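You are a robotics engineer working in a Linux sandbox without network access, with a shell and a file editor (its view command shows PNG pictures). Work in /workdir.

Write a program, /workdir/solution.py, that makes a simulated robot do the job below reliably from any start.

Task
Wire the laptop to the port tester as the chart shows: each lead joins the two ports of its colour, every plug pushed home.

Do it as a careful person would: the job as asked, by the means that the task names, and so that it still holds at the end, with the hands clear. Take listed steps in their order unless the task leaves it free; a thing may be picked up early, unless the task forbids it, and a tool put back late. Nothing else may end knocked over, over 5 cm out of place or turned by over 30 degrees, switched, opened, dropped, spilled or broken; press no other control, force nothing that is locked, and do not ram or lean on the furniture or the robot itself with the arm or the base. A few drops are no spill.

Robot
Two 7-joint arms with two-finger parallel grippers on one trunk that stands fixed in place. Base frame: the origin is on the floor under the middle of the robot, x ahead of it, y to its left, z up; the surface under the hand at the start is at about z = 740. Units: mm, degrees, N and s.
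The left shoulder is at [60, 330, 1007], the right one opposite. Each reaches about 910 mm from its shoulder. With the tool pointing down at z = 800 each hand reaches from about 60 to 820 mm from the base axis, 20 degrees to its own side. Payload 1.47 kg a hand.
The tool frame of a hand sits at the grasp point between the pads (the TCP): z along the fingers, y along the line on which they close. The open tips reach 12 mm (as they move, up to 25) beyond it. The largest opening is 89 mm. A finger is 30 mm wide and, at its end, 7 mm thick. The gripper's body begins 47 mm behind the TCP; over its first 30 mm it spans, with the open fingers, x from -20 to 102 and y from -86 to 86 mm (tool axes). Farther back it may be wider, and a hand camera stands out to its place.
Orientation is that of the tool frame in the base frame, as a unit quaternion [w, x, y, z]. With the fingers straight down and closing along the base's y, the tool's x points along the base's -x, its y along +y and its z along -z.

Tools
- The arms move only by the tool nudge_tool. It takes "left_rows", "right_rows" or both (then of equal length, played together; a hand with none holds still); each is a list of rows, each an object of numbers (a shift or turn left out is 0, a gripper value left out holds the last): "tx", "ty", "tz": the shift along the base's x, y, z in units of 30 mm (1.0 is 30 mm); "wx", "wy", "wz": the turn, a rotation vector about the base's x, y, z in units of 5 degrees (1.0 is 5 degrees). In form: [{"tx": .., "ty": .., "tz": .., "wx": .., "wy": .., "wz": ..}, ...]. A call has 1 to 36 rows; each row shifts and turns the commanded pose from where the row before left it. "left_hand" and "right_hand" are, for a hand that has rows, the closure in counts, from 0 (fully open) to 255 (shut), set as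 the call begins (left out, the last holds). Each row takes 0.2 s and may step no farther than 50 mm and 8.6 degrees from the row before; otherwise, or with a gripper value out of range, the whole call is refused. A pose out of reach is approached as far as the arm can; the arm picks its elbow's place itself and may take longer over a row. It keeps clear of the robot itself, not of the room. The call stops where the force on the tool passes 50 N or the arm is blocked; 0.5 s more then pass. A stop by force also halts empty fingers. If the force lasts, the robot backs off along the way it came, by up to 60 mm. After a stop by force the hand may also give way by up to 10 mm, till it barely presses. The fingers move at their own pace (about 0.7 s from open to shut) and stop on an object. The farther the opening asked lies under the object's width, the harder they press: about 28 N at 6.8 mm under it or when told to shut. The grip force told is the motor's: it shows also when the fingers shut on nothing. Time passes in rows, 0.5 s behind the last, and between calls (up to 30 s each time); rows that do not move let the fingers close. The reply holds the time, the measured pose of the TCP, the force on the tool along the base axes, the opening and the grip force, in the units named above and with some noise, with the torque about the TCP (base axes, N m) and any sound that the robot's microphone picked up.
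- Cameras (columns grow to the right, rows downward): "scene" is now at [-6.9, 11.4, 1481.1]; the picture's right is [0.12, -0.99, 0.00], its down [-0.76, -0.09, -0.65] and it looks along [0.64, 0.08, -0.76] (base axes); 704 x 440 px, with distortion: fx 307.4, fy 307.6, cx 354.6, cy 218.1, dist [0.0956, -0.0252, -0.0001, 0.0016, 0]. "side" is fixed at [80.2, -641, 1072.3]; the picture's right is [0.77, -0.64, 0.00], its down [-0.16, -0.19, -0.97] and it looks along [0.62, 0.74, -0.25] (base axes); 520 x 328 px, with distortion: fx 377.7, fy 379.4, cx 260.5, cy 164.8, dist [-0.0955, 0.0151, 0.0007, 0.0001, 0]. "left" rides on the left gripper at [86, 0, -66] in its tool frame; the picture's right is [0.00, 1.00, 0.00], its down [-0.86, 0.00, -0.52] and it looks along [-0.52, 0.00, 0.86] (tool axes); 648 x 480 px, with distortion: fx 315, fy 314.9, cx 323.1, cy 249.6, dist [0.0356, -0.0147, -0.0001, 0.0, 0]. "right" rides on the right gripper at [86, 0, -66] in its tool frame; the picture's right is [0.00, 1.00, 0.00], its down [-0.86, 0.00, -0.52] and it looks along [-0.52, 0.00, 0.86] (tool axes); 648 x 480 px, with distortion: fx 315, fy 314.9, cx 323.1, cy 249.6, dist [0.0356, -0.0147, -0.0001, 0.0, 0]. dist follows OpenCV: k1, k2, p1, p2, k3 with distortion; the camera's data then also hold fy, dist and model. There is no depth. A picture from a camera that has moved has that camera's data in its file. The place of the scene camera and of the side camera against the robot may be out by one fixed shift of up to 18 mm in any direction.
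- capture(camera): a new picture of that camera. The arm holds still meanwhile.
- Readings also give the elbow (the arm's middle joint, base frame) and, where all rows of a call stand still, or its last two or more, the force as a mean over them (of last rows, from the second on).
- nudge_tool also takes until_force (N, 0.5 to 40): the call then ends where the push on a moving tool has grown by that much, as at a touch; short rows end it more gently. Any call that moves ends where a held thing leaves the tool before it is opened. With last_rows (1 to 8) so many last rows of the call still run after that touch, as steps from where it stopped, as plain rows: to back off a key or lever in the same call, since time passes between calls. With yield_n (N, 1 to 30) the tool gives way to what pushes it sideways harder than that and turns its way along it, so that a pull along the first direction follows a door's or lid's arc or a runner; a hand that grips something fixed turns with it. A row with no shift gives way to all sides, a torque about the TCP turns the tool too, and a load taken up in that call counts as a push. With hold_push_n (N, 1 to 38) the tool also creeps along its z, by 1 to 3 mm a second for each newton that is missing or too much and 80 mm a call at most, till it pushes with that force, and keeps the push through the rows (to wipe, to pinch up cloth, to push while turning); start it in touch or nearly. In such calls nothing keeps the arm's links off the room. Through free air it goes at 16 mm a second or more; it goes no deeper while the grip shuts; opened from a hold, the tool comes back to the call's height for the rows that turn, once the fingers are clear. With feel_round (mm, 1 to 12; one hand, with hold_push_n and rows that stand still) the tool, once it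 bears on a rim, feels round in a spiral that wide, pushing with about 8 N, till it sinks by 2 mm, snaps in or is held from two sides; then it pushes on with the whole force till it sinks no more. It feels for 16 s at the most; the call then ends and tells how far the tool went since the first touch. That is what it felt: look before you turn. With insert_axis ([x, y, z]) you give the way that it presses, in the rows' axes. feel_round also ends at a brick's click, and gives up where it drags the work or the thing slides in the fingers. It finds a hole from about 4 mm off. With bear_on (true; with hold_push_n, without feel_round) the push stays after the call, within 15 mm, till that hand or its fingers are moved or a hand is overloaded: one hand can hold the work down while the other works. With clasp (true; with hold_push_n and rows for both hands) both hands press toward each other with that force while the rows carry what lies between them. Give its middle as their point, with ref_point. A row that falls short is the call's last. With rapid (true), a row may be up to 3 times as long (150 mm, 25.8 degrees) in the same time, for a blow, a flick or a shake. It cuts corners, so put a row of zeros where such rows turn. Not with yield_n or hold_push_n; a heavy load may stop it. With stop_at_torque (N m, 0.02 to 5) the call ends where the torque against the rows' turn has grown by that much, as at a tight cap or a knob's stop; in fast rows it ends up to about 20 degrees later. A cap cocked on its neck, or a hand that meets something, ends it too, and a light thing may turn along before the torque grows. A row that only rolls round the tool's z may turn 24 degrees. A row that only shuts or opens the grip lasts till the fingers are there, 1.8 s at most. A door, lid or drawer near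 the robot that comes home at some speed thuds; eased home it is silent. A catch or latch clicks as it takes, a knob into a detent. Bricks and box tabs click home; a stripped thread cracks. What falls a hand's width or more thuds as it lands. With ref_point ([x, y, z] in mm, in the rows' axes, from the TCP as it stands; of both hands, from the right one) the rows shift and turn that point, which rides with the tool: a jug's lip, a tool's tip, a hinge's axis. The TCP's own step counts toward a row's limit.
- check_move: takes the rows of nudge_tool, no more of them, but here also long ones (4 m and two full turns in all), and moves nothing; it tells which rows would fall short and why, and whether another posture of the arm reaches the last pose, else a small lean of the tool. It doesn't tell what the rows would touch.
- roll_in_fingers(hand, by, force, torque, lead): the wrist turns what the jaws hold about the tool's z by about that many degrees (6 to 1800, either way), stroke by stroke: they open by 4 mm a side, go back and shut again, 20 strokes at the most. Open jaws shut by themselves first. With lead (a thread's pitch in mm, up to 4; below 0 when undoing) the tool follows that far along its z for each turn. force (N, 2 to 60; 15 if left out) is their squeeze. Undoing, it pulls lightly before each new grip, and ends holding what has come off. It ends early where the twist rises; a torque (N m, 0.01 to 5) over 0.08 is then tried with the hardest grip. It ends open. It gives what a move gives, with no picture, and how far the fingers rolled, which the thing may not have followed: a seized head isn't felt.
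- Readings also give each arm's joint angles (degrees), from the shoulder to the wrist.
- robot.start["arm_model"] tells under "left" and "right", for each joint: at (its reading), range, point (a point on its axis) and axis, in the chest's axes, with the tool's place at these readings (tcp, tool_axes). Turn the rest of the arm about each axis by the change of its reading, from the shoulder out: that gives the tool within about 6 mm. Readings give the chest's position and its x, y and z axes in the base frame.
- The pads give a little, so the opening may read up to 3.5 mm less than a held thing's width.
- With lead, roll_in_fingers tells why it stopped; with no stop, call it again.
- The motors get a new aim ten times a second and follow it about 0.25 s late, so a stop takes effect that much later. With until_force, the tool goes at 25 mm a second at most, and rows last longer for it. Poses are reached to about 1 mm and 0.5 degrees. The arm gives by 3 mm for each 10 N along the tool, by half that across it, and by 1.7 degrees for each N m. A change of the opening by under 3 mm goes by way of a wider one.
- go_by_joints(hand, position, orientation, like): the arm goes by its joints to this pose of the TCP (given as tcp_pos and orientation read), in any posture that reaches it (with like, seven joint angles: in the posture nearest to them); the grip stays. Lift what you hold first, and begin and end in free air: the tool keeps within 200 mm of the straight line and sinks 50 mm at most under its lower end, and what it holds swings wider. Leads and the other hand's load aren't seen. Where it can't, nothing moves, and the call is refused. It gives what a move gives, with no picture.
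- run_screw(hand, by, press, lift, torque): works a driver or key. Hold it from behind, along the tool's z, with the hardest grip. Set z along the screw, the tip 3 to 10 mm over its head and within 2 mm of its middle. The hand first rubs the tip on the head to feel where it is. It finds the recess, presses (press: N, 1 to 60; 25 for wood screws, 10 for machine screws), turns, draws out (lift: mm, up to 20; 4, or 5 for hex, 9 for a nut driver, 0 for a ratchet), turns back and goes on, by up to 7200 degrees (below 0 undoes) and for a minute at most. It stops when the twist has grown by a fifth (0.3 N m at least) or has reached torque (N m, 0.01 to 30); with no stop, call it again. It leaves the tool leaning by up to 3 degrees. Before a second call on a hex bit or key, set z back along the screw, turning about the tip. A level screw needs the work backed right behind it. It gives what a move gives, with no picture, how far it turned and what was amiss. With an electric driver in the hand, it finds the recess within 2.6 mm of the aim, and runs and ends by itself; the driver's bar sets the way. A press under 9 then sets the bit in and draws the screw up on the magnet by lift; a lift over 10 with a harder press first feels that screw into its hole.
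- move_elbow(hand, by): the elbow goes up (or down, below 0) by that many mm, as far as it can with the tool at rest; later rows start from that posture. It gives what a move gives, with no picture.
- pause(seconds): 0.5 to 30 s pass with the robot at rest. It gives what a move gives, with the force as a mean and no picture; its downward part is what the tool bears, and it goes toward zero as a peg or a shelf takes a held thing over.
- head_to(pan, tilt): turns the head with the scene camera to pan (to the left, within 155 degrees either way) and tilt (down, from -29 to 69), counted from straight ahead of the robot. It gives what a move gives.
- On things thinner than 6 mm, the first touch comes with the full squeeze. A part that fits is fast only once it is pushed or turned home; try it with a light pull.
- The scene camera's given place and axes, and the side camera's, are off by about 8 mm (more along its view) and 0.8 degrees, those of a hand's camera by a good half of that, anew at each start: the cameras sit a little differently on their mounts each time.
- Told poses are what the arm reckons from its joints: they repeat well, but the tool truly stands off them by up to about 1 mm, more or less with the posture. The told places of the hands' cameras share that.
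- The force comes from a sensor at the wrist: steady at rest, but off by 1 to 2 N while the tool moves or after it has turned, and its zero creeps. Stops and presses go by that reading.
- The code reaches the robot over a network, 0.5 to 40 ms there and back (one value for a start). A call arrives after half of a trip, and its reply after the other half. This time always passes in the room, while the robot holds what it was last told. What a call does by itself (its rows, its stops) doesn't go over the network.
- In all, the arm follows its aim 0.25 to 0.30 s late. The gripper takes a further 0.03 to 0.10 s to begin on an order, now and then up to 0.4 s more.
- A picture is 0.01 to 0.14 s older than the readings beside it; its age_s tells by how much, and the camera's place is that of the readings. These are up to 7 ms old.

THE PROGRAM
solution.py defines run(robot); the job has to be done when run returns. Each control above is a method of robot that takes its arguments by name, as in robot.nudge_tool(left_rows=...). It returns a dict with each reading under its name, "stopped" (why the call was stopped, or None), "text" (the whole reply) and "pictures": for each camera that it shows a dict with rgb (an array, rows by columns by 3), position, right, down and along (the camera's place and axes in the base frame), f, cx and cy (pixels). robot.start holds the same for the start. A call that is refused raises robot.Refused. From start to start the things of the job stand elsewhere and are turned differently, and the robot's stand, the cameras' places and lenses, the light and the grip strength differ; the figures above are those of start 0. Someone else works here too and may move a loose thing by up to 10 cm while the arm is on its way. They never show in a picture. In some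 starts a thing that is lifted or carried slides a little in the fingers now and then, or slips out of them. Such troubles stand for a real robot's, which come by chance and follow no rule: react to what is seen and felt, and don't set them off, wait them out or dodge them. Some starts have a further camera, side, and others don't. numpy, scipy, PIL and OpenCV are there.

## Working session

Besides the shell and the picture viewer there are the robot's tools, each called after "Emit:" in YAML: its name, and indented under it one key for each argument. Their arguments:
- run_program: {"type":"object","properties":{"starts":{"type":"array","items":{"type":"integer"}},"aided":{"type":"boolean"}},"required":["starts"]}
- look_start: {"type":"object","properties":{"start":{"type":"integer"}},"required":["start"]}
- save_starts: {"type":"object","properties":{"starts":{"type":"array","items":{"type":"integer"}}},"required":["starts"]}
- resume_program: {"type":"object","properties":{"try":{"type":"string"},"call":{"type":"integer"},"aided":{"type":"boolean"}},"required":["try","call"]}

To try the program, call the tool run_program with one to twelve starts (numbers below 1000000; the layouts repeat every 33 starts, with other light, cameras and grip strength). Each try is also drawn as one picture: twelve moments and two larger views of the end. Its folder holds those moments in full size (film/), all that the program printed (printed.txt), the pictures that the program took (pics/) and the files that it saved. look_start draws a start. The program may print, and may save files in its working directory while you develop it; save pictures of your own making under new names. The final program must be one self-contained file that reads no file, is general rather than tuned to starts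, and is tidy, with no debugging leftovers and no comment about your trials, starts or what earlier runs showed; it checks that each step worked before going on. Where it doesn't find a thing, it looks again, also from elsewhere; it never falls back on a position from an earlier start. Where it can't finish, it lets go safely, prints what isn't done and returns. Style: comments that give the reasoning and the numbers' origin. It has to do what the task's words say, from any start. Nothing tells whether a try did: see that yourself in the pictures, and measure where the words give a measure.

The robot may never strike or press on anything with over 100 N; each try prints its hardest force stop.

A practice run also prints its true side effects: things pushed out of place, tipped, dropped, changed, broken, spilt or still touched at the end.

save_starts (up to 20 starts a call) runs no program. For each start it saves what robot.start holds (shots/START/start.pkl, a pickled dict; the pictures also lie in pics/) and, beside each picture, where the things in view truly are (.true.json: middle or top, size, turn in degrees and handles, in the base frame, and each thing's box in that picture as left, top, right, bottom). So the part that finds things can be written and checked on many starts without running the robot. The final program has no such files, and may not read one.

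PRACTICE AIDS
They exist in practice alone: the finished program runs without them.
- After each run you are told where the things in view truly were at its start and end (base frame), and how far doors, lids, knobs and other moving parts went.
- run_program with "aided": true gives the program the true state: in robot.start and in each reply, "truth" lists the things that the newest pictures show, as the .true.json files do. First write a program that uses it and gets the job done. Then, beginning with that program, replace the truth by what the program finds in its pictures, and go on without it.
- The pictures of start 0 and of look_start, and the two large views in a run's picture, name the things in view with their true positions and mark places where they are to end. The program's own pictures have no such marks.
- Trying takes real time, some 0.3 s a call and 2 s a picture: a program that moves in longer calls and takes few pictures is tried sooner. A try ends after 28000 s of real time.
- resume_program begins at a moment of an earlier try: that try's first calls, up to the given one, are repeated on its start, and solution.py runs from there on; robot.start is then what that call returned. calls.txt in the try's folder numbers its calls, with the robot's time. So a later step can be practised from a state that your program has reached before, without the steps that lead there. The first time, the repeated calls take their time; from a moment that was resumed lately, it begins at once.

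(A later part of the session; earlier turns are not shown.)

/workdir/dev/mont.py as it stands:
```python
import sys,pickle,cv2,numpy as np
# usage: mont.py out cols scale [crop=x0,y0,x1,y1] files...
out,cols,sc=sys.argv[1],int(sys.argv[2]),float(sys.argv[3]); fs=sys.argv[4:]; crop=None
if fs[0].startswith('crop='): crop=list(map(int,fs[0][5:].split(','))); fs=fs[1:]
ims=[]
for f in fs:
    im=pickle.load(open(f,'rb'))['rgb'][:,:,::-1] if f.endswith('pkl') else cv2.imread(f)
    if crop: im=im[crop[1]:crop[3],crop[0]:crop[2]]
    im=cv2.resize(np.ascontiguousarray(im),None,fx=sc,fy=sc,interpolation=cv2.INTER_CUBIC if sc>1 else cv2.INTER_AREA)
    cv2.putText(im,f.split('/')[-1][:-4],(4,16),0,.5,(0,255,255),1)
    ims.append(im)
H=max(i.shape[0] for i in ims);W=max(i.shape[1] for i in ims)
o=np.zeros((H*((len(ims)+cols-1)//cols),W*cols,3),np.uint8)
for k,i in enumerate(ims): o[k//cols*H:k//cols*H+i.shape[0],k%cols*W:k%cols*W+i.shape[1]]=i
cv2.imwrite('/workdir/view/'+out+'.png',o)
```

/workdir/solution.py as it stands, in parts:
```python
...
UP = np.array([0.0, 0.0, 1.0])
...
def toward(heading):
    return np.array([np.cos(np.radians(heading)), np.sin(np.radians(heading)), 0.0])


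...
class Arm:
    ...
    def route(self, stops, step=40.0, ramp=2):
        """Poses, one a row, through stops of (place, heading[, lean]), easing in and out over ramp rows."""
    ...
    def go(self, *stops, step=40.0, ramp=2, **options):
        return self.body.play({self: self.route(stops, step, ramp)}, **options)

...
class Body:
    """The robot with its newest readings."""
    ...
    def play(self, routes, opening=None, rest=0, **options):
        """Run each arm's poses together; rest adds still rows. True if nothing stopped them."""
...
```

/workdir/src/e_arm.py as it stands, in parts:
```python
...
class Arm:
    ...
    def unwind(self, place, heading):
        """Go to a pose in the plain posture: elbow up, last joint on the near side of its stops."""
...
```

```bash
cd /workdir && sed -i 's/^def P(run,i).*/def P(run,i):\n    p=pickle.load(open(f"\/workdir\/runs\/{run}\/p{i:03d}.pkl","rb"))\n    if p["rgb"].ndim<3: p["rgb"]=cv2.imdecode(p["rgb"],1)\n    return p\ndef V(run,i):\n    p=P(run,i); v=View(p,p["tcp"],p["opening"],p["mount"],p["cast"]); v.rig=Rig(*p["rig"]) if p["rig"] else None; return v/' dev/lib.py && sed -i "s/im=pickle.load(open(f,'rb'))\['rgb'\]\[:,:,::-1\]/im=cv2.imdecode(pickle.load(open(f,'rb'))['rgb'],1)[:,:,::-1]/" dev/mont.py; grep -v '^    >' runs/008_start9/log.txt | tr '\n' '~' | sed 's/~  pic p\([0-9]*\) [a-z]*/ [\1]/g' | tr '~' '\n' | cut -c1-260 | head -120
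```

```text
# unwind left [ 0.1 -0.2 -0.7] [15.8, -10.1, -1.9, 122.5, -0.4, 67.7, -165.9] None
# unwind right [ 0.6 -0.3 -0.4] [16.1, -10.1, -2.2, 122.4, -0.5, 67.7, -166.0] None [001] [002]
# rig [1.   1.03 0.96] [612.   6. 740.] 14.45 [003] [004]
# rig [0.98 1.03 0.99] [600. -14. 740.] 14.13 [005] [006] [007] [008] [009] [010]
# calib [6, 5, 3, 9, 12, 3] 0.11 [ -5.02  -2.9   -6.01  -0.    -0.27   0.57 609.83 -11.39 740.1   -0.29]
# share 0.97 [011] [012] [013] [014] [015] [016]
# calib [6, 5, 5, 12, 14, 2] 0.1 [  2.08   1.98  -7.88  -0.48   0.14   0.28 610.17 -10.91 740.2    0.05]
# share 1.0
# unwind right [-0.22  0.28  0.2 ] [25.4, 20.5, 7.1, 99.1, -2.7, 60.4, -146.6] None [017] [018]
# survey purple(495,193,h196 q0.93 c0.00) yellow(482,563,h171 q0.59 c0.07) yellow(591,541,h319 q0.56 c0.07) white(456,255,h198 q1.00 c0.00) white(392,102,h92 q0.70 c0.00) blue(561,425,h172 q0.91 c0.00) blue(661,512,h175 q0.56 c0.03) green(577,190,h202 q0.98 c0
# JOB left purple tester [019]
# close [492.02 191.82 745.6  195.25   0.     0.  ] 0.93 0.0 [020]
# close [492.47 192.01 745.6  195.9   -0.     0.  ] 0.91 0.01
# grasp purple touched -0.4 w 20.2 offset [-4.39  0.   21.28] [021]
# lay 0.0 [ 440.94 -125.59  740.15] 61.0 61.0 275.0 48.76 [022]
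# contact tester purple short 10.18 tip 9.0 off [-10.18   0.4   -0.28]
# pushed tester purple short -0.53 True off [ 0.52 -0.5   0.72]
# unwind left [-0.04  0.17 -0.17] [18.9, 18.3, 4.7, 105.2, -1.6, 56.4, -155.9] None [023] [024]
# survey yellow(483,564,h161 q0.62 c0.10) yellow(591,541,h322 q0.56 c0.05) white(455,255,h198 q1.00 c0.00) white(392,105,h92 q0.77 c0.07) blue(561,425,h173 q0.91 c0.00) blue(662,512,h175 q0.59 c0.03) green(578,188,h202 q0.99 c0.00) yellow(500,-286,h178 q0.98 c
# JOB right yellow tester [025]
# close [ 498.81 -286.48  746.2   178.06   -0.     -0.  ] 0.98 0.0 [026]
# close [ 499.01 -286.54  746.2   178.34   -0.      0.  ] 0.99 0.0
# grasp yellow touched -0.1 w 11.9 offset [-4.78  0.   20.4 ] [027]
# lay 12.24 [ 440.85 -167.59  740.15] 20.2 61.0 275.0 52.85 [028]
# SETBACK lost on the way
# unwind right [-0.1  0.1  0.4] [36.4, 43.9, 3.1, 81.9, -2.4, 54.2, -139.5] None [029] [030]
# survey yellow(552,65,h28 q1.00 c0.00) yellow(482,563,h172 q0.59 c0.07) yellow(591,540,h320 q0.58 c0.04) white(456,255,h197 q0.99 c0.00) white(392,105,h92 q0.76 c0.07) blue(561,425,h172 q0.91 c0.00) blue(661,512,h177 q0.55 c0.04) green(578,188,h202 q0.98 c0.0
# JOB left white tester [031]
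# close [455.68 254.54 745.1  197.63  -0.     0.  ] 1.0 0.0 [032]
# close [455.62 254.64 745.1  198.08   0.    -0.  ] 1.0 0.0
# grasp white touched -0.2 w 15.8 offset [-4.37 -0.   21.31] [033]
# lay 7.79 [ 438.89 -194.08  740.15] 59.0 59.0 262.5 46.14 [034]
# contact tester white short 8.17 tip 9.0 off [-8.17  0.59 -1.11]
# pushed tester white short -1.23 True off [ 1.23 -1.01  0.59]
# unwind left [ 0.09 -0.14 -0.1 ] [26.6, 25.7, 5.2, 94.3, -2.6, 60.1, -147.5] None [035] [036]
# survey yellow(552,65,h27 q1.00 c0.00) yellow(483,563,h162 q0.63 c0.09) yellow(417,46,h183 q0.53 c0.00) yellow(590,543,h314 q0.53 c0.03) white(392,104,h92 q0.78 c0.07) blue(561,425,h172 q0.91 c0.00) blue(662,512,h176 q0.61 c0.03) green(578,188,h202 q0.98 c0.0
# JOB left blue tester [037]
# close [558.05 424.3  746.6  171.49   0.     0.  ] 0.95 0.0 [038]
# close [558.35 424.41 746.6  172.    -0.    -0.  ] 0.93 0.01
# grasp blue touched -0.3 w 14.8 offset [-3.95  0.   19.89] [039]
# lay 20.0 [ 438.59 -190.76  740.15] 53.0 53.0 225.0 47.2 [040]
# contact tester blue short 5.18 tip 13.0 off [-5.18 -0.3  -0.49]
# pushed tester blue short 0.18 True off [-0.18 -0.1  -0.29] [041] [042]
# survey yellow(552,65,h26 q0.99 c0.00) yellow(591,541,h319 q0.56 c0.03) yellow(419,46,h184 q0.53 c0.00) white(392,105,h92 q0.76 c0.07) blue(661,512,h174 q0.57 c0.03) green(578,188,h202 q0.98 c0.00) yellow(526,57,h199 q0.62 c0.16) white(385,-308,h180 q0.73 c0.
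# JOB left green tester [043]
# close [576.3  187.61 745.1  201.42  -0.    -0.  ] 0.98 0.0 [044]
# close [575.86 187.66 745.1  202.62  -0.     0.  ] 0.98 0.05
# grasp green touched -0.1 w 10.8 offset [-4.08 -0.   21.32] [045]
# lay 42.58 [432.28 182.65 740.15] -18.81 -59.0 275.0 45.02 [046]
# contact tester green short 4.94 tip 12.0 off [-4.94 -0.11 -0.22]
# pushed tester green short -0.85 True off [ 0.86  0.39 -0.02]
# unwind left [-3.3  7.9  8.8] [164.6, -85.2, -91.5, 88.8, -93.1, 80.9, -117.6] stopped (left hand): the force on the tool passed its limit at 54 N (the readings are from after the stop); the commanded pose is now the measured one [047] [048]
# survey yellow(552,65,h26 q0.99 c0.00) yellow(590,542,h318 q0.54 c0.03) yellow(418,46,h184 q0.53 c0.08) blue(661,512,h176 q0.59 c0.03) green(572,-65,h343 q0.51 c0.00) yellow(525,57,h200 q0.64 c0.15) white(384,-308,h181 q0.74 c0.39) white(378,-269,h90 q0.60 c0
# JOB right red tester [049]
# close [ 459.97 -345.39  745.2   183.79    0.      0.  ] 0.96 0.0 [050]
# close [ 460.72 -345.57  745.2   183.71   -0.      0.  ] 0.94 0.02
# grasp red touched -0.2 w 15.8 offset [-3.83 -0.   21.21] [051]
# lay 35.29 [ 521.35 -365.02  740.15] -2.51 79.0 275.0 44.5 [052]
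# contact tester red short 7.32 tip 9.0 off [-7.32  0.12 -0.21]
# pushed tester red short 0.22 True off [-0.22  0.82  1.09]
# unwind left [ 0.65  0.07 -0.52] [-32.9, -21.6, -1.8, 129.6, -0.7, 72.0, -124.2] None
# unwind right [ 0.14 -0.07 -0.59] [20.5, 19.8, 5.1, 103.0, -1.9, 57.2, -153.8] None [053] [054]
# survey yellow(551,65,h26 q0.99 c0.00) yellow(482,563,h162 q0.61 c0.09) yellow(591,541,h318 q0.53 c0.04) yellow(417,46,h184 q0.52 c0.08) blue(661,512,h176 q0.56 c0.03) green(573,-65,h346 q0.53 c0.00) yellow(526,57,h199 q0.61 c0.16) white(384,-308,h181 q0.71 c
# JOB left yellow tester [055]
# close [551.57  65.52 746.1   26.81  -0.     0.  ] 0.98 0.0 [056]
# close [551.56  65.14 746.1   27.46  -0.     0.  ] 0.96 0.18
# grasp yellow touched -0.1 w 11.9 offset [-4.51 -0.   20.1 ] [057]
# lay 17.21 [440.85 313.45 740.15] -3.62 -61.0 275.0 51.65 [058]
# contact tester yellow short 4.65 tip 10.0 off [-4.65  0.09  0.  ]
# pushed tester yellow short -0.35 True off [ 0.35 -0.11  0.  ]
# unwind left [-0.01 -0.19 -0.37] [22.5, 21.8, 5.3, 100.6, -2.5, 57.8, -151.5] None [059] [060]
# survey yellow(459,308,h93 q0.99 c0.00) yellow(482,564,h173 q0.59 c0.07) yellow(591,541,h318 q0.56 c0.04) white(392,104,h92 q0.67 c0.00) blue(661,512,h176 q0.56 c0.04) green(571,-65,h348 q0.51 c0.00) white(384,-308,h181 q0.73 c0.42) white(378,-269,h89 q0.60 c
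# JOB left blue laptop [061]
# close [ 476.87 -205.55  746.6   297.24   -0.      0.  ] 0.95 0.01 [062]
# close [ 476.72 -205.55  746.6   296.48   -0.      0.  ] 0.94 0.14
# grasp blue touched -0.3 w 15.1 offset [-3.58  0.   19.9 ] [063] [064]
# contact laptop blue short 6.38 tip 13.0 off [-6.38 -0.1  -0.3 ]
# pushed laptop blue short 1.08 True off [-1.08  0.   -0.3 ]
# unwind left [-0.03 -0.52 -0.69] [8.2, 34.2, 19.7, 76.7, -11.5, 71.0, -151.7] None [065] [066]
# survey yellow(459,308,h94 q1.00 c0.00) yellow(482,563,h172 q0.60 c0.07) yellow(591,541,h319 q0.58 c0.04) yellow(570,70,h344 q0.51 c0.00) white(392,104,h92 q0.67 c0.00) green(420,25,h177 q0.57 c0.00) white(384,-308,h181 q0.75 c0.40) white(378,-269,h90 q0.59 c
# JOB left yellow laptop [067]
# close [458.8  307.54 746.1   93.45  -0.     0.  ] 0.99 0.0 [068]
# close [458.95 307.35 746.1   93.8   -0.     0.  ] 0.99 0.0
# grasp yellow touched -0.1 w 11.9 offset [-3.77  0.   20.32] [069] [070]
# contact laptop yellow short 5.41 tip 10.0 off [-5.4   0.3  -0.12]
# pushed laptop yellow short 0.11 True off [-0.1   0.2  -0.22] [071] [072]
# survey white(392,106,h92 q0.65 c0.00) white(384,-308,h181 q0.73 c0.40) white(378,-270,h90 q0.59 c0.82) green(499,10,h334 q0.58 c0.03) green(570,-32,h338 q0.55 c0.00) green(535,-2,h135 q0.54 c0.05) red(511,-328,h284 q0.99 c0.12) orange(439,-356,h193 q1.00 c0.
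# JOB right white laptop [073]
# SETBACK the plug is no longer there [074] [075]
# survey white(392,104,h92 q0.68 c0.00) white(384,-310,h181 q0.73 c0.40) white(378,-272,h90 q0.61 c0.85) green(498,9,h335 q0.58 c0.03) green(452,33,h159 q0.56 c0.03) green(568,-33,h335 q0.55 c0.00) green(534,-2,h135 q0.54 c0.06) red(511,-328,h284 q0.99 c0.12) 
# JOB right orange tester [076]
# close [ 437.54 -356.52  744.2   193.41   -0.      0.  ] 0.99 0.0 [077]
# close [ 437.3  -356.5   744.2   193.33   -0.      0.  ] 0.99 0.14
# grasp orange touched -0.3 w 13.3 offset [-4.32 -0.   22.29] [078]
# lay 37.01 [ 551.95 -386.12  740.15] -5.03 85.0 250.0 51.05 [079]
# contact tester orange short 5.06 tip 7.0 off [-5.06 -0.08 -0.79]
# pushed tester orange short -1.24 True off [ 1.24 -0.58  0.41]
# unwind right [ 0.64 -0.2   0.3 ] [17.2, 16.9, 4.1, 107.1, -1.4, 56.0, -158.4] None [080] [081]
# survey white(391,105,h92 q0.66 c0.00) green(420,25,h177 q0.55 c0.00) white(383,-308,h181 q0.73 c0.39) green(498,10,h335 q0.57 c0.03) green(568,-32,h335 q0.55 c0.00) red(499,-320,h278 q0.74 c0.00) orange(516,-362,h290 q0.98 c0.00)
# JOB right orange laptop [082]
# close [ 514.49 -361.77  744.2   292.67   -0.     -0.  ] 0.93 0.0 [083]
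# close [ 514.43 -362.56  744.2   292.41   -0.      0.  ] 0.89 0.02
# grasp orange touched -0.4 w 13.3 offset [-3.92  0.   22.49] [084] [085]
# contact laptop orange short 3.8 tip 7.0 off [-3.8   0.35  0.51]
# pushed laptop orange short 0.5 True off [-0.5   0.35  0.01] [086] [087]
# survey white(392,102,h92 q0.72 c0.00) white(384,-309,h181 q0.72 c0.39) white(378,-270,h90 q0.62 c0.82) green(453,32,h162 q0.58 c0.03) green(498,10,h334 q0.58 c0.02) green(569,-33,h336 q0.56 c0.00) green(534,-2,h135 q0.54 c0.05) red(499,-320,h278 q0.99 c0.00)
# JOB right red laptop [088]
# close [ 498.57 -319.3   745.2   278.57    0.     -0.  ] 0.94 0.03 [089]
# close [ 498.73 -319.77  745.2   277.61   -0.     -0.  ] 0.94 0.09
# grasp red touched -0.1 w 15.8 offset [-4.67  0.   21.31] [090] [091]
# contact laptop red short 5.58 tip 9.0 off [-5.58  0.15 -0.01]
# pushed laptop red short 0.18 True off [-0.18  0.35 -0.01] [092] [093]
# survey white(392,104,h92 q0.71 c0.00) white(384,-310,h181 q0.73 c0.39) white(389,-267,h118 q0.54 c0.39) green(498,9,h335 q0.58 c0.03) green(569,-33,h337 q0.56 c0.00) green(454,32,h157 q0.56 c0.03)
# JOB right white laptop [094]
# SETBACK the plug is no longer there [095] [096]
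# survey white(392,102,h92 q0.70 c0.00) white(385,-310,h181 q0.75 c0.38) white(379,-272,h89 q0.61 c0.82) green(498,10,h335 q0.58 c0.03) green(457,30,h160 q0.58 c0.04) green(567,-32,h334 q0.55 c0.00)
# JOB right green laptop [097]
# close [548.   -36.86 745.2  309.44  -0.     0.  ] 0.55 0.07 [098]
# close [495.44  -3.36 745.2  332.13   0.    -0.  ] 0.54 0.02
# grasp green touched 13.2 w 3.2 offset [36.32 -0.   33.46]
```

View /workdir/runs/008_start9/film.png

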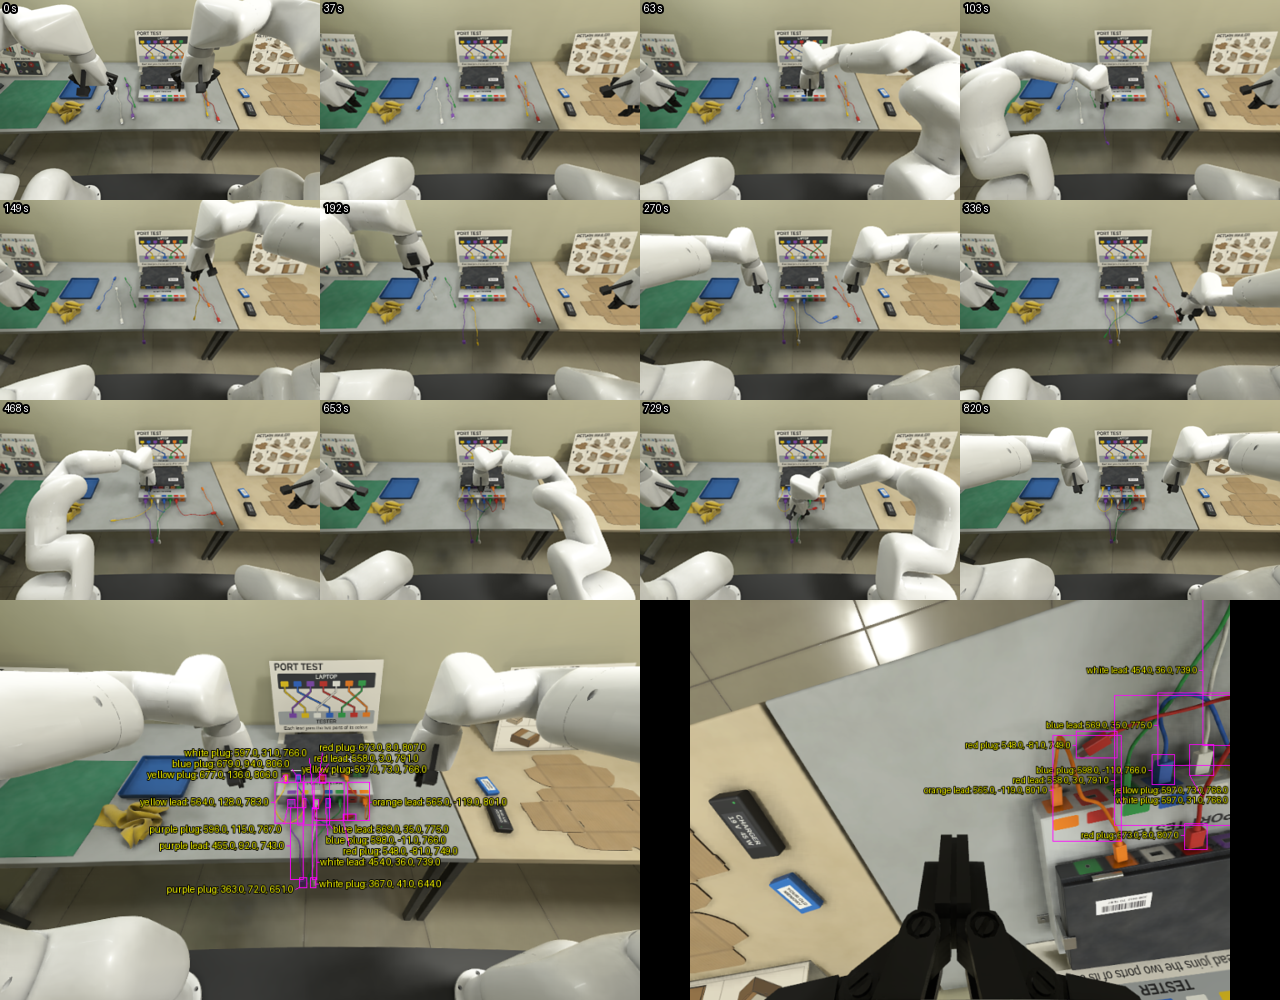

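```bash
cd /workdir && cat > dev/lg.sh <<'E'
grep -v '^    >' /workdir/runs/$1/log.txt | grep -v '^# unwind.*None' | tr '\n' '~' | sed 's/~  pic p\([0-9]*\) [a-z]*/ [\1]/g' | tr '~' '\n' | cut -c1-${2:-200}
E
awk '/JOB left purple/,/JOB left white/' runs/008_start9/log.txt | cut -c1-330 | grep -v survey; sh dev/lg.sh 008_start9 | tail -22; grep -B8 "passed its limit" runs/008_start9/log.txt | cut -c1-200
```

```text
# JOB left purple tester
    >c43 t72 r99 r [ 360. -540. 1020.] h-90 e [-0.8 -0.9 -0.3] [ 0.1  0.2 -0.2] F [0.5, 0.3, 0.0] w 0.0 [ -13  -23  -19  129   -8   73 -118] 
    >c44 t78 r106 l [456.8 181.7 835.6] h196 e [0.2 0.6 0.5] [-0.2 -0.   0.1] F [-1.5, -1.1, -1.4] w 44.6 [ -1   4  22 137  -2  40  38] 
  pic p019 left
# close [492.02 191.82 745.6  195.25   0.     0.  ] 0.93 0.0
    >c46 t80 r109 l [495.9 192.9 795.6] h195 e [0.  0.7 0.7] [-0.1 -0.1  0. ] F [-1.9, -1.4, -1.4] w 44.6 [ -6  15  23 131 -10  35  40] 
  pic p020 left
# close [492.47 192.01 745.6  195.9   -0.     0.  ] 0.91 0.01
    >c48 t82 r112 l [496.3 193.1 771.4] h196 e [-0.1  0.7 -0.1] [-0.1 -0.1 -0.2] F [-0.1, 0.0, 0.4] w 27.7 [ -5  19  22 131 -13  32  42] 
    >c49 t84 r115 l [496.3 193.3 762.4] h196 e [0.2 0.6 2.6] [-0.1 -0.1 -0.1] F [-0.4, 0.2, 0.3] w 27.7 [ -4  20  21 131 -13  31  43] stopped in row 9 (left hand): touch
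    >c50 t85 r116 l [496.5 193.9 765.8] h196 e [ 0.  -0.2  0.5] [-0.1 -0.  -0. ] F [0.3, -0.1, 0.2] w 27.7 [ -4  19  21 131 -13  31  43] 
    >c51 t86 r118 l [496.5 193.8 765.9] h196 e [ 0.  -0.2  0.6] [ 0.  -0.1  0. ] F [0.1, -0.3, 0.6] w 20.2 [ -4  19  21 131 -13  31  43] 
# grasp purple touched -0.4 w 20.2 offset [-4.39  0.   21.28]
  pic p021 left
    >c53 t88 r122 l [496.5 193.8 796.1] h196 e [-0.4  0.2 -0.2] [-0.1  0.2  0.1] F [0.3, -0.1, -0.4] w 20.2 [ -6  15  23 131 -10  36  40] 
# lay 0.0 [ 440.94 -125.59  740.15] 61.0 61.0 275.0 48.76
    >c54 t92 r131 l [ 472.4  202.1 1097.1] h196 e [ 0.6 -0.   0.3] [-0.1  0.2  0.1] F [0.0, -0.2, -0.5] w 20.2 [ -7  -9  22 105   4  84  30] 
    >c55 t97 r144 l [ 465.2  -81.9 1077.1] h61 e [ 0.2 -0.3 -0.1] [ 0.1 -0.1  0.3] F [1.0, 0.5, 0.1] w 20.2 [ 20  25  37  70 -15  89 -65] 
    >c56 t101 r159 l [555.5 114.9 831.1] h0 e [-0.4  0.6  0.5] [ 0.  -0.3  0. ] F [1.7, 1.0, 1.4] w 20.2 [ -12   28   40  110  -24   50 -140] 
    >c57 t103 r163 l [560.1 114.9 787.4] h-0 e [-0.8  0.1 -0.2] [ 0.   0.  -0.1] F [2.0, 0.4, 1.1] w 20.2 [ -10   34   36  110  -28   45 -138] 
  pic p022 left
    >c59 t104 r167 l [580.1 114.8 787.4] h-0 e [-0.9 -0.1  0. ] [ 0.1 -0.  -0.1] F [1.3, 0.9, 0.8] w 20.2 [  -9   37   35  105  -28   47 -140] 
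    >c60 t105 r170 l [597.9 114.7 787.4] h-0 e [-16.    0.4  -0.3] [-0.  0. -0.] F [0.4, -0.1, -0.1] w 20.2 [  -9   37   35  104  -28   48 -140] stopped in row 4 (left hand): touch
# contact tester purple short 10.18 tip 9.0 off [-10.18   0.4   -0.28]
    >c61 t109 r180 l [581.9 115.1 787.1] h-0 e [10.7 -0.9  1. ] [0.7 3.3 0.1] F [-2.5, 0.1, 0.2] w 20.2 [  -7   41   35   97  -27   54 -142] heard: snap | stopped in row 3 (left hand): it sank and bears again, or is held from two sides; the commanded pose is now the measured one
# pushed tester purple short -0.53 True off [ 0.52 -0.5   0.72]
    >c62 t110 r182 l [592.1 114.2 788.1] h-0 e [ 0.5 -0.   0. ] [-0. -0.  0.] F [-1.3, -0.1, 0.1] w 20.2 [  -7   41   35   97  -27   54 -142] 
    >c63 t111 r184 l [592.2 114.2 788.1] h-0 e [0.4 0.1 0. ] [-0. -0.  0.] F [0.0, 0.1, 0.4] w 26.6 [  -7   41   35   97  -27   54 -142] 
    >c64 t112 r186 l [562.3 114.4 898.1] h-0 e [-0.7  0.2 -0.9] [0.  0.  0.1] F [0.0, 0.2, 0.0] w 26.6 [ -14   24   42  105  -19   59 -144] 
# unwind left [-0.04  0.17 -0.17] [18.9, 18.3, 4.7, 105.2, -1.6, 56.4, -155.9] None
    >c66 t117 r192 l [490.5 219.1 990.1] h15 e [ 0.3  0.3 -0. ] [ 0.1  0.2 -0.2] F [-0.2, -0.6, -0.1] w 0.0 [  14   -5    1  119    0   66 -151] 
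    >c66 t117 r192 r [ 489.5 -240.9  990.1] h-15 e [ 0.2  0.2 -0.6] [0.  0.  0.2] F [0.3, -0.5, 0.0] w 0.0 [  15   -7   -4  120    0   66 -153] 
  pic p023 left
  pic p024 right
# JOB right yellow tester
    >c69 t123 r204 l [ 360.  540. 1020.] h90 e [-1.1 -0.4 -0.1] [0.  0.3 0.3] F [-0.8, -0.6, -1.0] w 0.0 [ -13  -23  -19  130   -8   73 -118] 
    >c70 t129 r210 r [ 460.2 -285.2  836.2] h-182 e [ 0.3  0.2 -0.9] [0.2 0.1 0.1] F [0.7, 0.6, 0.4] w 45.4 [  4   0   3 141   0  39   8] 
  pic p025 right
# close [ 498.81 -286.48  746.2   178.06   -0.     -0.  ] 0.98 0.0
    >c72 t131 r213 r [ 502.8 -286.6  796.2] h-182 e [ 0.9  0.1 -0.4] [ 0.2 -0.  -0.1] F [0.9, 0.1, -0.1] w 45.4 [  3  12   2 134   0  34   8] 
  pic p026 right
# close [ 499.01 -286.54  746.2   178.34   -0.      0.  ] 0.99 0.0
    >c74 t132 r216 r [ 503.  -286.7  771.5] h-182 e [-0.1  0.4 -0.1] [ 0.2 -0.  -0.4] F [0.0, 0.2, -0.1] w 20.2 [  3  16   2 134  -1  30   8] 
    >c75 t135 r218 r [ 503.  -286.6  762.5] h-182 e [1.  0.2 2.9] [ 0.2 -0.  -0.3] F [0.0, 0.3, 0.5] w 20.2 [  3  17   2 134  -1  29   8] stopped in row 9 (right hand): touch
    >c76 t135 r219 r [ 504.  -286.4  766.2] h-182 e [-0.2  0.3  0.2] [-0.  0.  0.] F [0.1, 0.2, 0.5] w 20.2 [  3  16   2 134  -1  30   8] 
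    >c77 t137 r221 r [ 504.  -286.3  766.2] h-182 e [-0.1  0.2  0.2] [-0.  -0.   0.6] F [0.4, -0.2, 0.3] w 11.9 [  3  16   2 134  -1  30   8] 
# grasp yellow touched -0.1 w 11.9 offset [-4.78  0.   20.4 ]
  pic p027 right
    >c79 t138 r226 r [ 503.9 -286.3  796.3] h-182 e [-0.3 -0.   0.5] [ 0.2 -0.   0.4] F [0.6, -0.2, 0.0] w 11.9 [  3  12   2 134   0  34   7] 
# lay 12.24 [ 440.85 -167.59  740.15] 20.2 61.0 275.0 52.85
    >c80 t142 r241 r [ 469.5 -287.1 1097.1] h-182 e [-0.5 -0.5  0.1] [-0.3  0.   0.3] F [0.7, 0.0, -0.2] w 11.9 [  3 -13   2 109   0  84   7] 
    >c81 t149 r260 r [ 487.8 -150.3 1077.1] h20 e [-0.4  0.4 -0.4] [ 0.   0.  -0.2] F [-0.5, -0.5, 0.1] w 11.9 [  67   -4  -42  102   -3   81 -175] 
    >c82 t154 r276 r [555.1  73.  831.2] h0 e [ 0.4 -0.9  0. ] [0.2 0.2 0.1] F [-0.4, -0.4, 0.0] w 11.9 [ 175  -80  -91   76  -80   91 -108] 
    >c83 t155 r281 r [559.3  73.  786.6] h0 e [-0.9 -0.5 -0.3] [0.2 0.1 0.2] F [-0.4, -0.6, 0.3] w 11.9 [ 175  -86  -90   77  -86   90 -108] 
  pic p028 right
    >c85 t156 r284 r [578.3  73.1 786.6] h0 e [-19.8  -0.7  -0.3] [0.2 0.1 0.2] F [-0.6, -0.7, 0.2] w 11.9 [ 175  -86  -90   77  -86   90 -108] 
# SETBACK lost on the way
    >c86 t157 r287 r [558.5  72.4 786.3] h0 e [0.  0.  0.1] [-0. -0.  0.] F [-0.4, -0.4, 0.3] w 29.5 [ 175  -86  -90   77  -86   90 -108] 
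    >c87 t158 r289 r [558.5  72.4 900. ] h0 e [   1.7   -1.9 -101.9] [ 0.1  0.2 -0.6] F [0.0, -0.4, 0.4] w 29.5 [ 175  -83  -93   76  -82   89 -108] 
# unwind right [-0.1  0.1  0.4] [36.4, 43.9, 3.1, 81.9, -2.4, 54.2, -139.5] None
    >c89 t166 r304 l [490.5 219.1 990.1] h15 e [-0.1 -1.  -0. ] [ 0.3  0.2 -0.1] F [-0.1, -0.4, -0.4] w 0.0 [  16   -5   -2  119    0   67 -150] 
    >c89 t166 r304 r [ 489.5 -240.9  990.1] h-15 e [ 0.1  0.3 -0. ] [-0.1 -0.1 -0.1] F [0.0, -0.2, 0.2] w 0.0 [  17   -7   -5  120   -1   66 -153] 
  pic p029 left
  pic p030 right
# JOB left white tester
# close [495.44  -3.36 745.2  332.13   0.    -0.  ] 0.54 0.02
# grasp green touched 13.2 w 3.2 offset [36.32 -0.   33.46]
# SETBACK the fingers don't hold the plug alone [099] [100]
# survey white(392,99,h91 q0.74 c0.02) green(420,26,h179 q0.56 c0.00) white(383,-309,h181 q0.76 c0.41) white(378,-272,h90 q0.67 c0.88) green(498,8,h334 q0.58 c0.03) green(568,-32,h337 q0.54 c0.01)
# JOB right green laptop [101]
# close [474.18  19.36 745.2  328.29   0.     0.  ] 0.55 0.07 [102]
# close [430.52  32.92 745.2   -0.7    0.     0.  ] 0.5 0.06
# grasp green touched 1.8 w 3.2 offset [-4.14 -0.   21.42]
# SETBACK the fingers don't hold the plug alone [103] [104]
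# survey white(392,103,h92 q0.69 c0.00) green(420,35,h171 q0.54 c0.01) white(384,-309,h181 q0.72 c0.39) white(378,-271,h90 q0.58 c0.82) green(454,35,h152 q0.57 c0.04) green(498,9,h333 q0.57 c0.03) gre
# JOB right white laptop [105]
# SETBACK the plug is no longer there [106] [107]
# survey white(392,104,h92 q0.68 c0.00) green(422,35,h173 q0.52 c0.01) white(385,-308,h181 q0.71 c0.38) white(379,-269,h89 q0.61 c0.81) green(498,8,h333 q0.57 c0.03) green(566,-32,h334 q0.55 c0.01)
# JOB right white laptop [108]
# SETBACK the plug is no longer there [109] [110]
# survey white(392,103,h92 q0.65 c0.00) green(419,28,h172 q0.54 c0.00) white(385,-309,h181 q0.73 c0.37) white(392,-270,h92 q0.60 c0.44) green(456,33,h150 q0.57 c0.04) green(497,8,h333 q0.57 c0.03) gre
# JOB right green laptop [111]
# close [410.4   38.4  745.2  183.82  -0.    -0.  ] 0.57 0.15 [112]
# close [416.85  37.51 745.2  178.93   0.     0.  ] 0.52 0.02
# grasp green touched -0.2 w 3.2 offset [-4.2   0.   21.41]
# SETBACK the fingers don't hold the plug alone [113] [114]
# survey white(392,102,h92 q0.71 c0.00) green(414,42,h169 q0.52 c0.00) white(384,-309,h181 q0.72 c0.40) green(464,41,h154 q0.70 c0.04) green(500,17,h329 q0.56 c0.02) green(551,-20,h136 q0.54 c0.11)
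    >c159 t311 r601 l [576.5 -53.2 787.4] h-0 e [-0.5 -0.7 -0.1] [-0.2  0.1  0.1] F [1.7, 1.6, 1.5] w 10.8 [ 175  -74 -107   76  -69   78 -113] 
    >c160 t313 r612 l [597.4 -53.5 787.4] h-0 e [-10.8   0.1  -0.2] [0.1 0.2 0. ] F [0.7, -0.2, 0.5] w 10.8 [ 175  -82  -97   73  -80   86 -113] stopped in row 10 (left hand): touch
# contact tester green short 4.94 tip 12.0 off [-4.94 -0.11 -0.22]
    >c161 t316 r623 l [605.5 -53.5 787.2] h-0 e [-13.1   0.6   0.2] [-0.2  0.3 -0.1] F [-0.6, -0.3, 0.1] w 10.8 [ 176  -88  -89   71  -88   92 -114] heard: snap | stopped in row 13 (left hand): touch
# pushed tester green short -0.85 True off [ 0.86  0.39 -0.02]
    >c162 t317 r625 l [591.9 -52.9 787.4] h-0 e [ 0.5 -0.   0. ] [-0.2  0.   0.1] F [-0.5, -3.3, -0.5] w 10.8 [ 175  -88  -89   71  -88   92 -114] 
    >c163 t318 r627 l [592.  -52.9 787.4] h-0 e [ 1.6  1.8 -0.2] [-0.2  0.   0.1] F [-0.2, 0.2, 0.2] w 16.9 [ 175  -88  -89   71  -88   92 -114] 
    >c164 t319 r627 l [562.4 -52.3 897.4] h-0 e [  31.2    1.2 -110.1] [-0.5  0.6  0.1] F [-0.2, 0.2, 0.2] w 16.9 [ 175  -88  -89   71  -88   92 -114] 
# unwind left [-3.3  7.9  8.8] [164.6, -85.2, -91.5, 88.8, -93.1, 80.9, -117.6] stopped (left hand): the force on the tool passed its limit at 54 N (the readings are from after the stop); the commande
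```

```bash
cd /workdir && sh dev/lg.sh 008_start6 150 | grep -v -e close -e survey | head -70; R=runs/008_start9; python dev/mont.py b 3 0.66 $R/film/03* $R/p023.pkl $R/p035.pkl $R/p041.pkl $R/p042.pkl $R/p054.pkl $R/p059.pkl $R/p071.pkl $R/p093.pkl
```

```text
  pic p001 left [002]
# rig [1.02 1.02 0.96] [604.  10. 740.] 13.01 [003] [004]
# rig [1.05 1.02 0.94] [612. -10. 740.] 13.5 [005] [006] [007] [008] [009] [010]
# calib [6, 3, 6, 11, 12, 3] 0.07 [ -5.81  -0.84 -11.65  -0.36  -0.12  -0.15 610.14 -11.91 740.4    0.03]
# share 1.0 [011] [012] [013] [014] [015] [016]
# calib [6, 5, 5, 12, 11, 3] 0.13 [  2.14  -0.13   7.86   0.31  -0.21  -0.21 609.67 -10.54 740.4    0.24]
# share 1.0 [017] [018]
# JOB left purple tester [019]
# grasp purple touched -0.2 w 20.1 offset [-3.97  0.   20.8 ] [021]
# lay 8.7 [ 446.35 -114.9   740.4 ] 61.0 61.0 262.5 43.77 [022]
# contact tester purple short 6.21 tip 9.0 off [-6.21 -0.38  0.  ]
# pushed tester purple short -0.39 True off [ 0.39 -0.48  1.4 ] [023] [024]
# JOB right yellow tester [025]
# grasp yellow touched -0.1 w 12.1 offset [-4.02 -0.   20.28] [027]
# lay 41.06 [ 476.75 -102.23  740.4 ] 24.12 61.0 200.0 47.48 [028]
# contact tester yellow short 6.3 tip 10.0 off [-6.3  -0.39 -0.58]
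# pushed tester yellow short 0.3 True off [-0.3  -0.19 -0.58] [029] [030]
# JOB left yellow laptop [031]
# grasp yellow touched 0.1 w 12.1 offset [-4.6  -0.   20.23] [033] [034]
# contact laptop yellow short 4.37 tip 10.0 off [-4.37  0.18  0.27]
# pushed laptop yellow short -0.53 True off [ 0.53 -0.12  0.47] [035] [036]
# JOB left white tester [037]
# SETBACK the plug is no longer there [039] [040]
# JOB left blue tester [041]
# grasp blue touched -0.1 w 15.1 offset [-4.37 -0.   19.7 ] [043]
# lay 14.19 [440.59 229.21 740.4 ] -13.71 -61.0 275.0 50.3 [044]
# contact tester blue short 6.68 tip 13.0 off [-6.68  0.12 -0.4 ]
# pushed tester blue short 1.08 True off [-1.08  0.12  0.1 ] [045] [046]
# JOB left green tester [047]
# grasp green touched 10.2 w 0.0 offset [-9.62  0.   30.28]
# SETBACK the fingers don't hold the plug alone [049] [050]
# JOB right red tester [051]
# grasp red touched -0.5 w 16.0 offset [-4.45 -0.   21.3 ] [053]
# lay 21.01 [ 475.56 -352.04  740.4 ] -1.03 69.0 275.0 62.1 [054]
# contact tester red short 7.07 tip 9.0 off [-7.07  0.31 -0.2 ]
# pushed tester red short 0.88 True off [-0.87 -0.19  1.  ] [055] [056]
# JOB left white tester [057]
# SETBACK the plug is no longer there [059] [060]
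# JOB left green tester [061]
# grasp green touched 10.2 w 0.0 offset [-9.15  0.   30.5 ]
# SETBACK the fingers don't hold the plug alone [063] [064]
# JOB left white tester [065]
# SETBACK the plug is no longer there [067] [068]
# JOB left green tester [069]
# grasp green touched 10.0 w 0.0 offset [-9.52  0.   30.18]
# SETBACK the fingers don't hold the plug alone [071] [072]
# JOB left white tester [073]
# SETBACK the plug is no longer there [075] [076]
# JOB left green tester [077]
# grasp green touched 27.2 w 0.0 offset [ 4.22 -0.   48.87]
# SETBACK the fingers don't hold the plug alone [079] [080]
# JOB left white tester [081]
# SETBACK the plug is no longer there [083] [084]
# JOB left green tester [085]
# grasp green touched 10.3 w 0.0 offset [-9.2   0.   30.22]
# SETBACK the fingers don't hold the plug alone [087] [088]
# JOB left white tester [089]
# SETBACK the plug is no longer there [091] [092]
# JOB left green tester [093]
# grasp green touched 10.2 w 0.0 offset [-9.66  0.   30.4 ]
# SETBACK the fingers don't hold the plug alone [095] [096]
# JOB left white tester [097]
# SETBACK the plug is no longer there [099] [100]
# JOB left green tester [101]
# grasp green touched 27.7 w 0.0 offset [ 4.31 -0.   49.06]
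# SETBACK the fingers don't hold the plug alone [103] [104]
```

View /workdir/view/b.png

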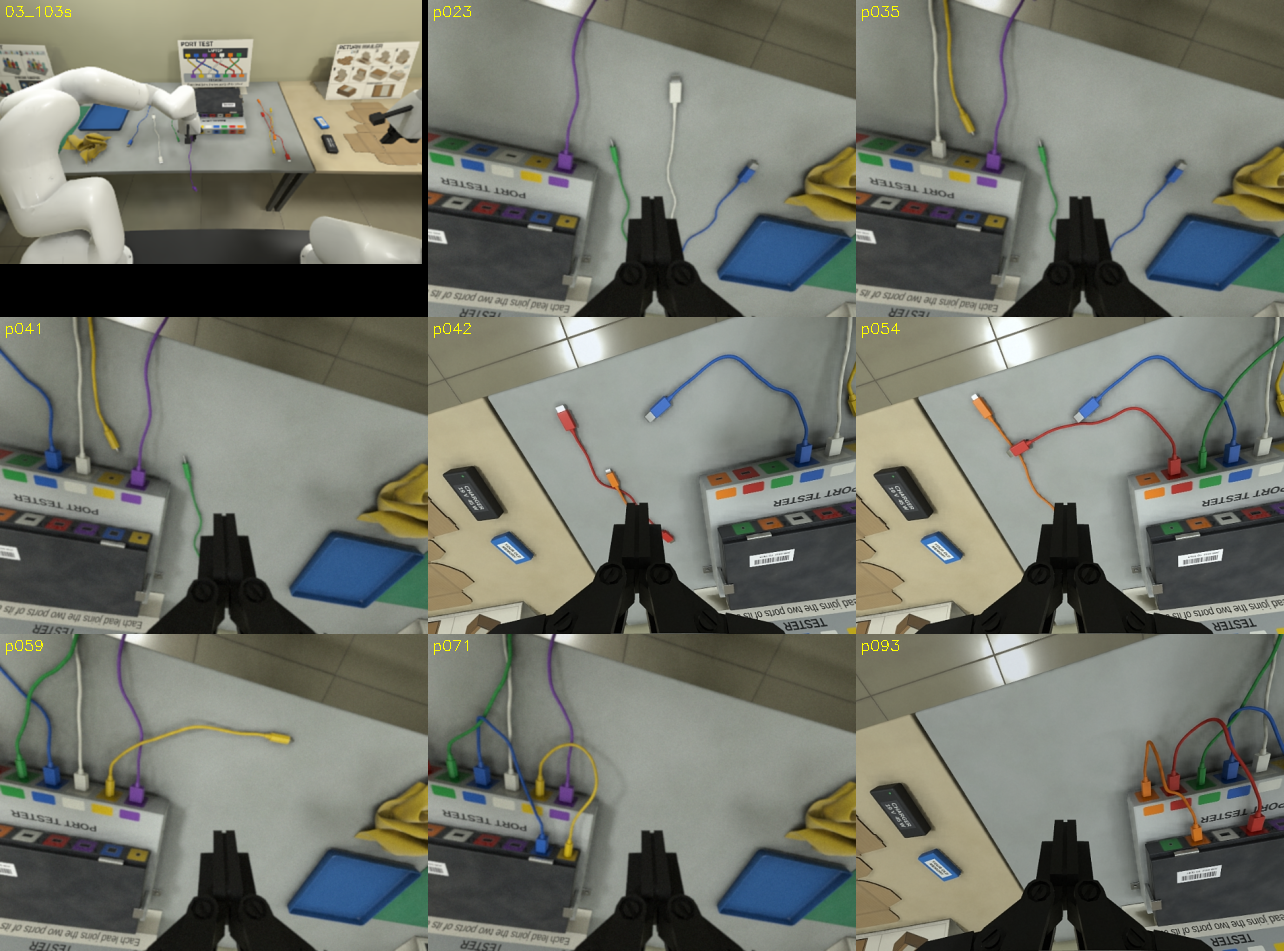

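```bash
cd /workdir && head -60 runs/008_start9/calls.txt | tail -9 | cut -c1-150; cat > dev/e5.py <<'E'
def run(robot):
    body=Body(robot); L,R=body.arms
    R.go((np.array([440,-430,960.]),-90,0),opening=89)
    R.go((np.array([440,-430,960.]),-90,-25))
    def shot(n):
        for i in range(n):
            p=robot.capture(camera='scene')['pictures']['scene']; _N[0]+=1
            pickle.dump(dict(p,rgb=cv2.imencode('.png',p['rgb'])[1]),open('p%03d.pkl'%_N[0],'wb'))
            time.sleep(.12)
    L.go((np.array([472.4,202.1,1097.1]),196),step=25,ramp=5)
    shot(6)
    first,last=196,61; start=L.aim-50*toward(first); tip=np.array([440.94,-125.59,740.15]); stops=[]
    for share in np.linspace(0.125, 1, 8):
        heading = first + share * (last - first)
        stops.append((start + share * (tip + 337 * UP - start) + 50 * toward(heading), heading))
    L.go(*stops,ramp=5.4)
    shot(6)
    r=L.route([(tip+50*toward(61)+308*UP,61),(tip+100*toward(61)+262*UP,61),(np.array([555.5,114.9,831.1]),0)],20)
    for i in range(0,len(r),2):
        body.play({L:r[i:i+2]}); shot(1)
E
cat src/[a-f]*.py dev/e5.py src/z_debug.py > solution.py
```

```text
52 86.5 s capture
53 87.7 s nudge_tool
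54 91.8 s nudge_tool
55 97.0 s nudge_tool
56 101.4 s nudge_tool
57 103.0 s nudge_tool
58 103.0 s capture
59 104.0 s nudge_tool
60 105.3 s nudge_tool
```

Emit:
resume_program:
  try: "008_start9"
  call: 53

```text
start 9: the program ran to its end; ended at 114 s after 36 calls; force stops 0; side effects: purple test lead tester is still touched; picture: runs/009_start9/film.png
truly, at the start (base frame, mm): yellow lead middle [647.0, -309.0, 743.0]; yellow plug middle [796.0, -337.0, 746.0], turned -97.0 degrees; yellow plug middle [498.0, -287.0, 746.0], turned -92.0 degrees; blue lead middle [708.0, 406.0, 743.0]; blue plug middle [860.0, 384.0, 746.0], turned -98.0 degrees; blue plug middle [555.0, 425.0, 746.0], turned -98.0 degrees; purple lead middle [637.0, 234.0, 743.0]; purple plug middle [784.0, 272.0, 745.0], turned -75.0 degrees; purple plug middle [491.0, 192.0, 745.0], turned -75.0 degrees; red lead middle [612.0, -319.0, 744.0]; red plug middle [759.0, -283.0, 745.0], turned -79.0 degrees; red plug middle [466.0, -344.0, 745.0], turned -89.0 degrees; white lead middle [599.0, 300.0, 743.0]; white plug middle [743.0, 348.0, 745.0], turned -72.0 degrees; white plug middle [455.0, 255.0, 745.0], turned -72.0 degrees; orange lead middle [732.0, -308.0, 744.0]
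truly, at the end (base frame, mm): yellow lead middle [647.0, -309.0, 743.0]; yellow plug middle [796.0, -337.0, 746.0], turned -97.0 degrees; yellow plug middle [498.0, -287.0, 746.0], turned -92.0 degrees; blue lead middle [708.0, 406.0, 743.0]; blue plug middle [860.0, 384.0, 746.0], turned -98.0 degrees; blue plug middle [555.0, 425.0, 746.0], turned -98.0 degrees; purple lead middle [468.0, 35.0, 767.0]; purple plug middle [435.0, -105.0, 745.0], turned 178.0 degrees; purple plug middle [560.0, 115.0, 811.0], turned 91.0 degrees; red lead middle [612.0, -319.0, 744.0]; red plug middle [759.0, -283.0, 745.0], turned -79.0 degrees; red plug middle [466.0, -344.0, 745.0], turned -89.0 degrees; white lead middle [599.0, 300.0, 743.0]; white plug middle [743.0, 348.0, 745.0], turned -72.0 degrees; white plug middle [455.0, 255.0, 745.0], turned -72.0 degrees; orange lead middle [732.0, -308.0, 744.0]
```

```bash
cd /workdir && R=runs/009_start9; python dev/mont.py b 6 1.05 crop=300,100,500,310 $R/p00[4-9].pkl $R/p01*.pkl $R/p02*.pkl; ls $R/film; tail -3 $R/calls.txt
```

```text
00_0s.png
01_25s.png
02_44s.png
03_72s.png
04_90s.png
05_95s.png
06_96s.png
07_102s.png
08_102s.png
09_107s.png
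10_111s.png
11_114s.png
87 113.0 s capture
88 113.9 s nudge_tool
89 113.9 s capture
```

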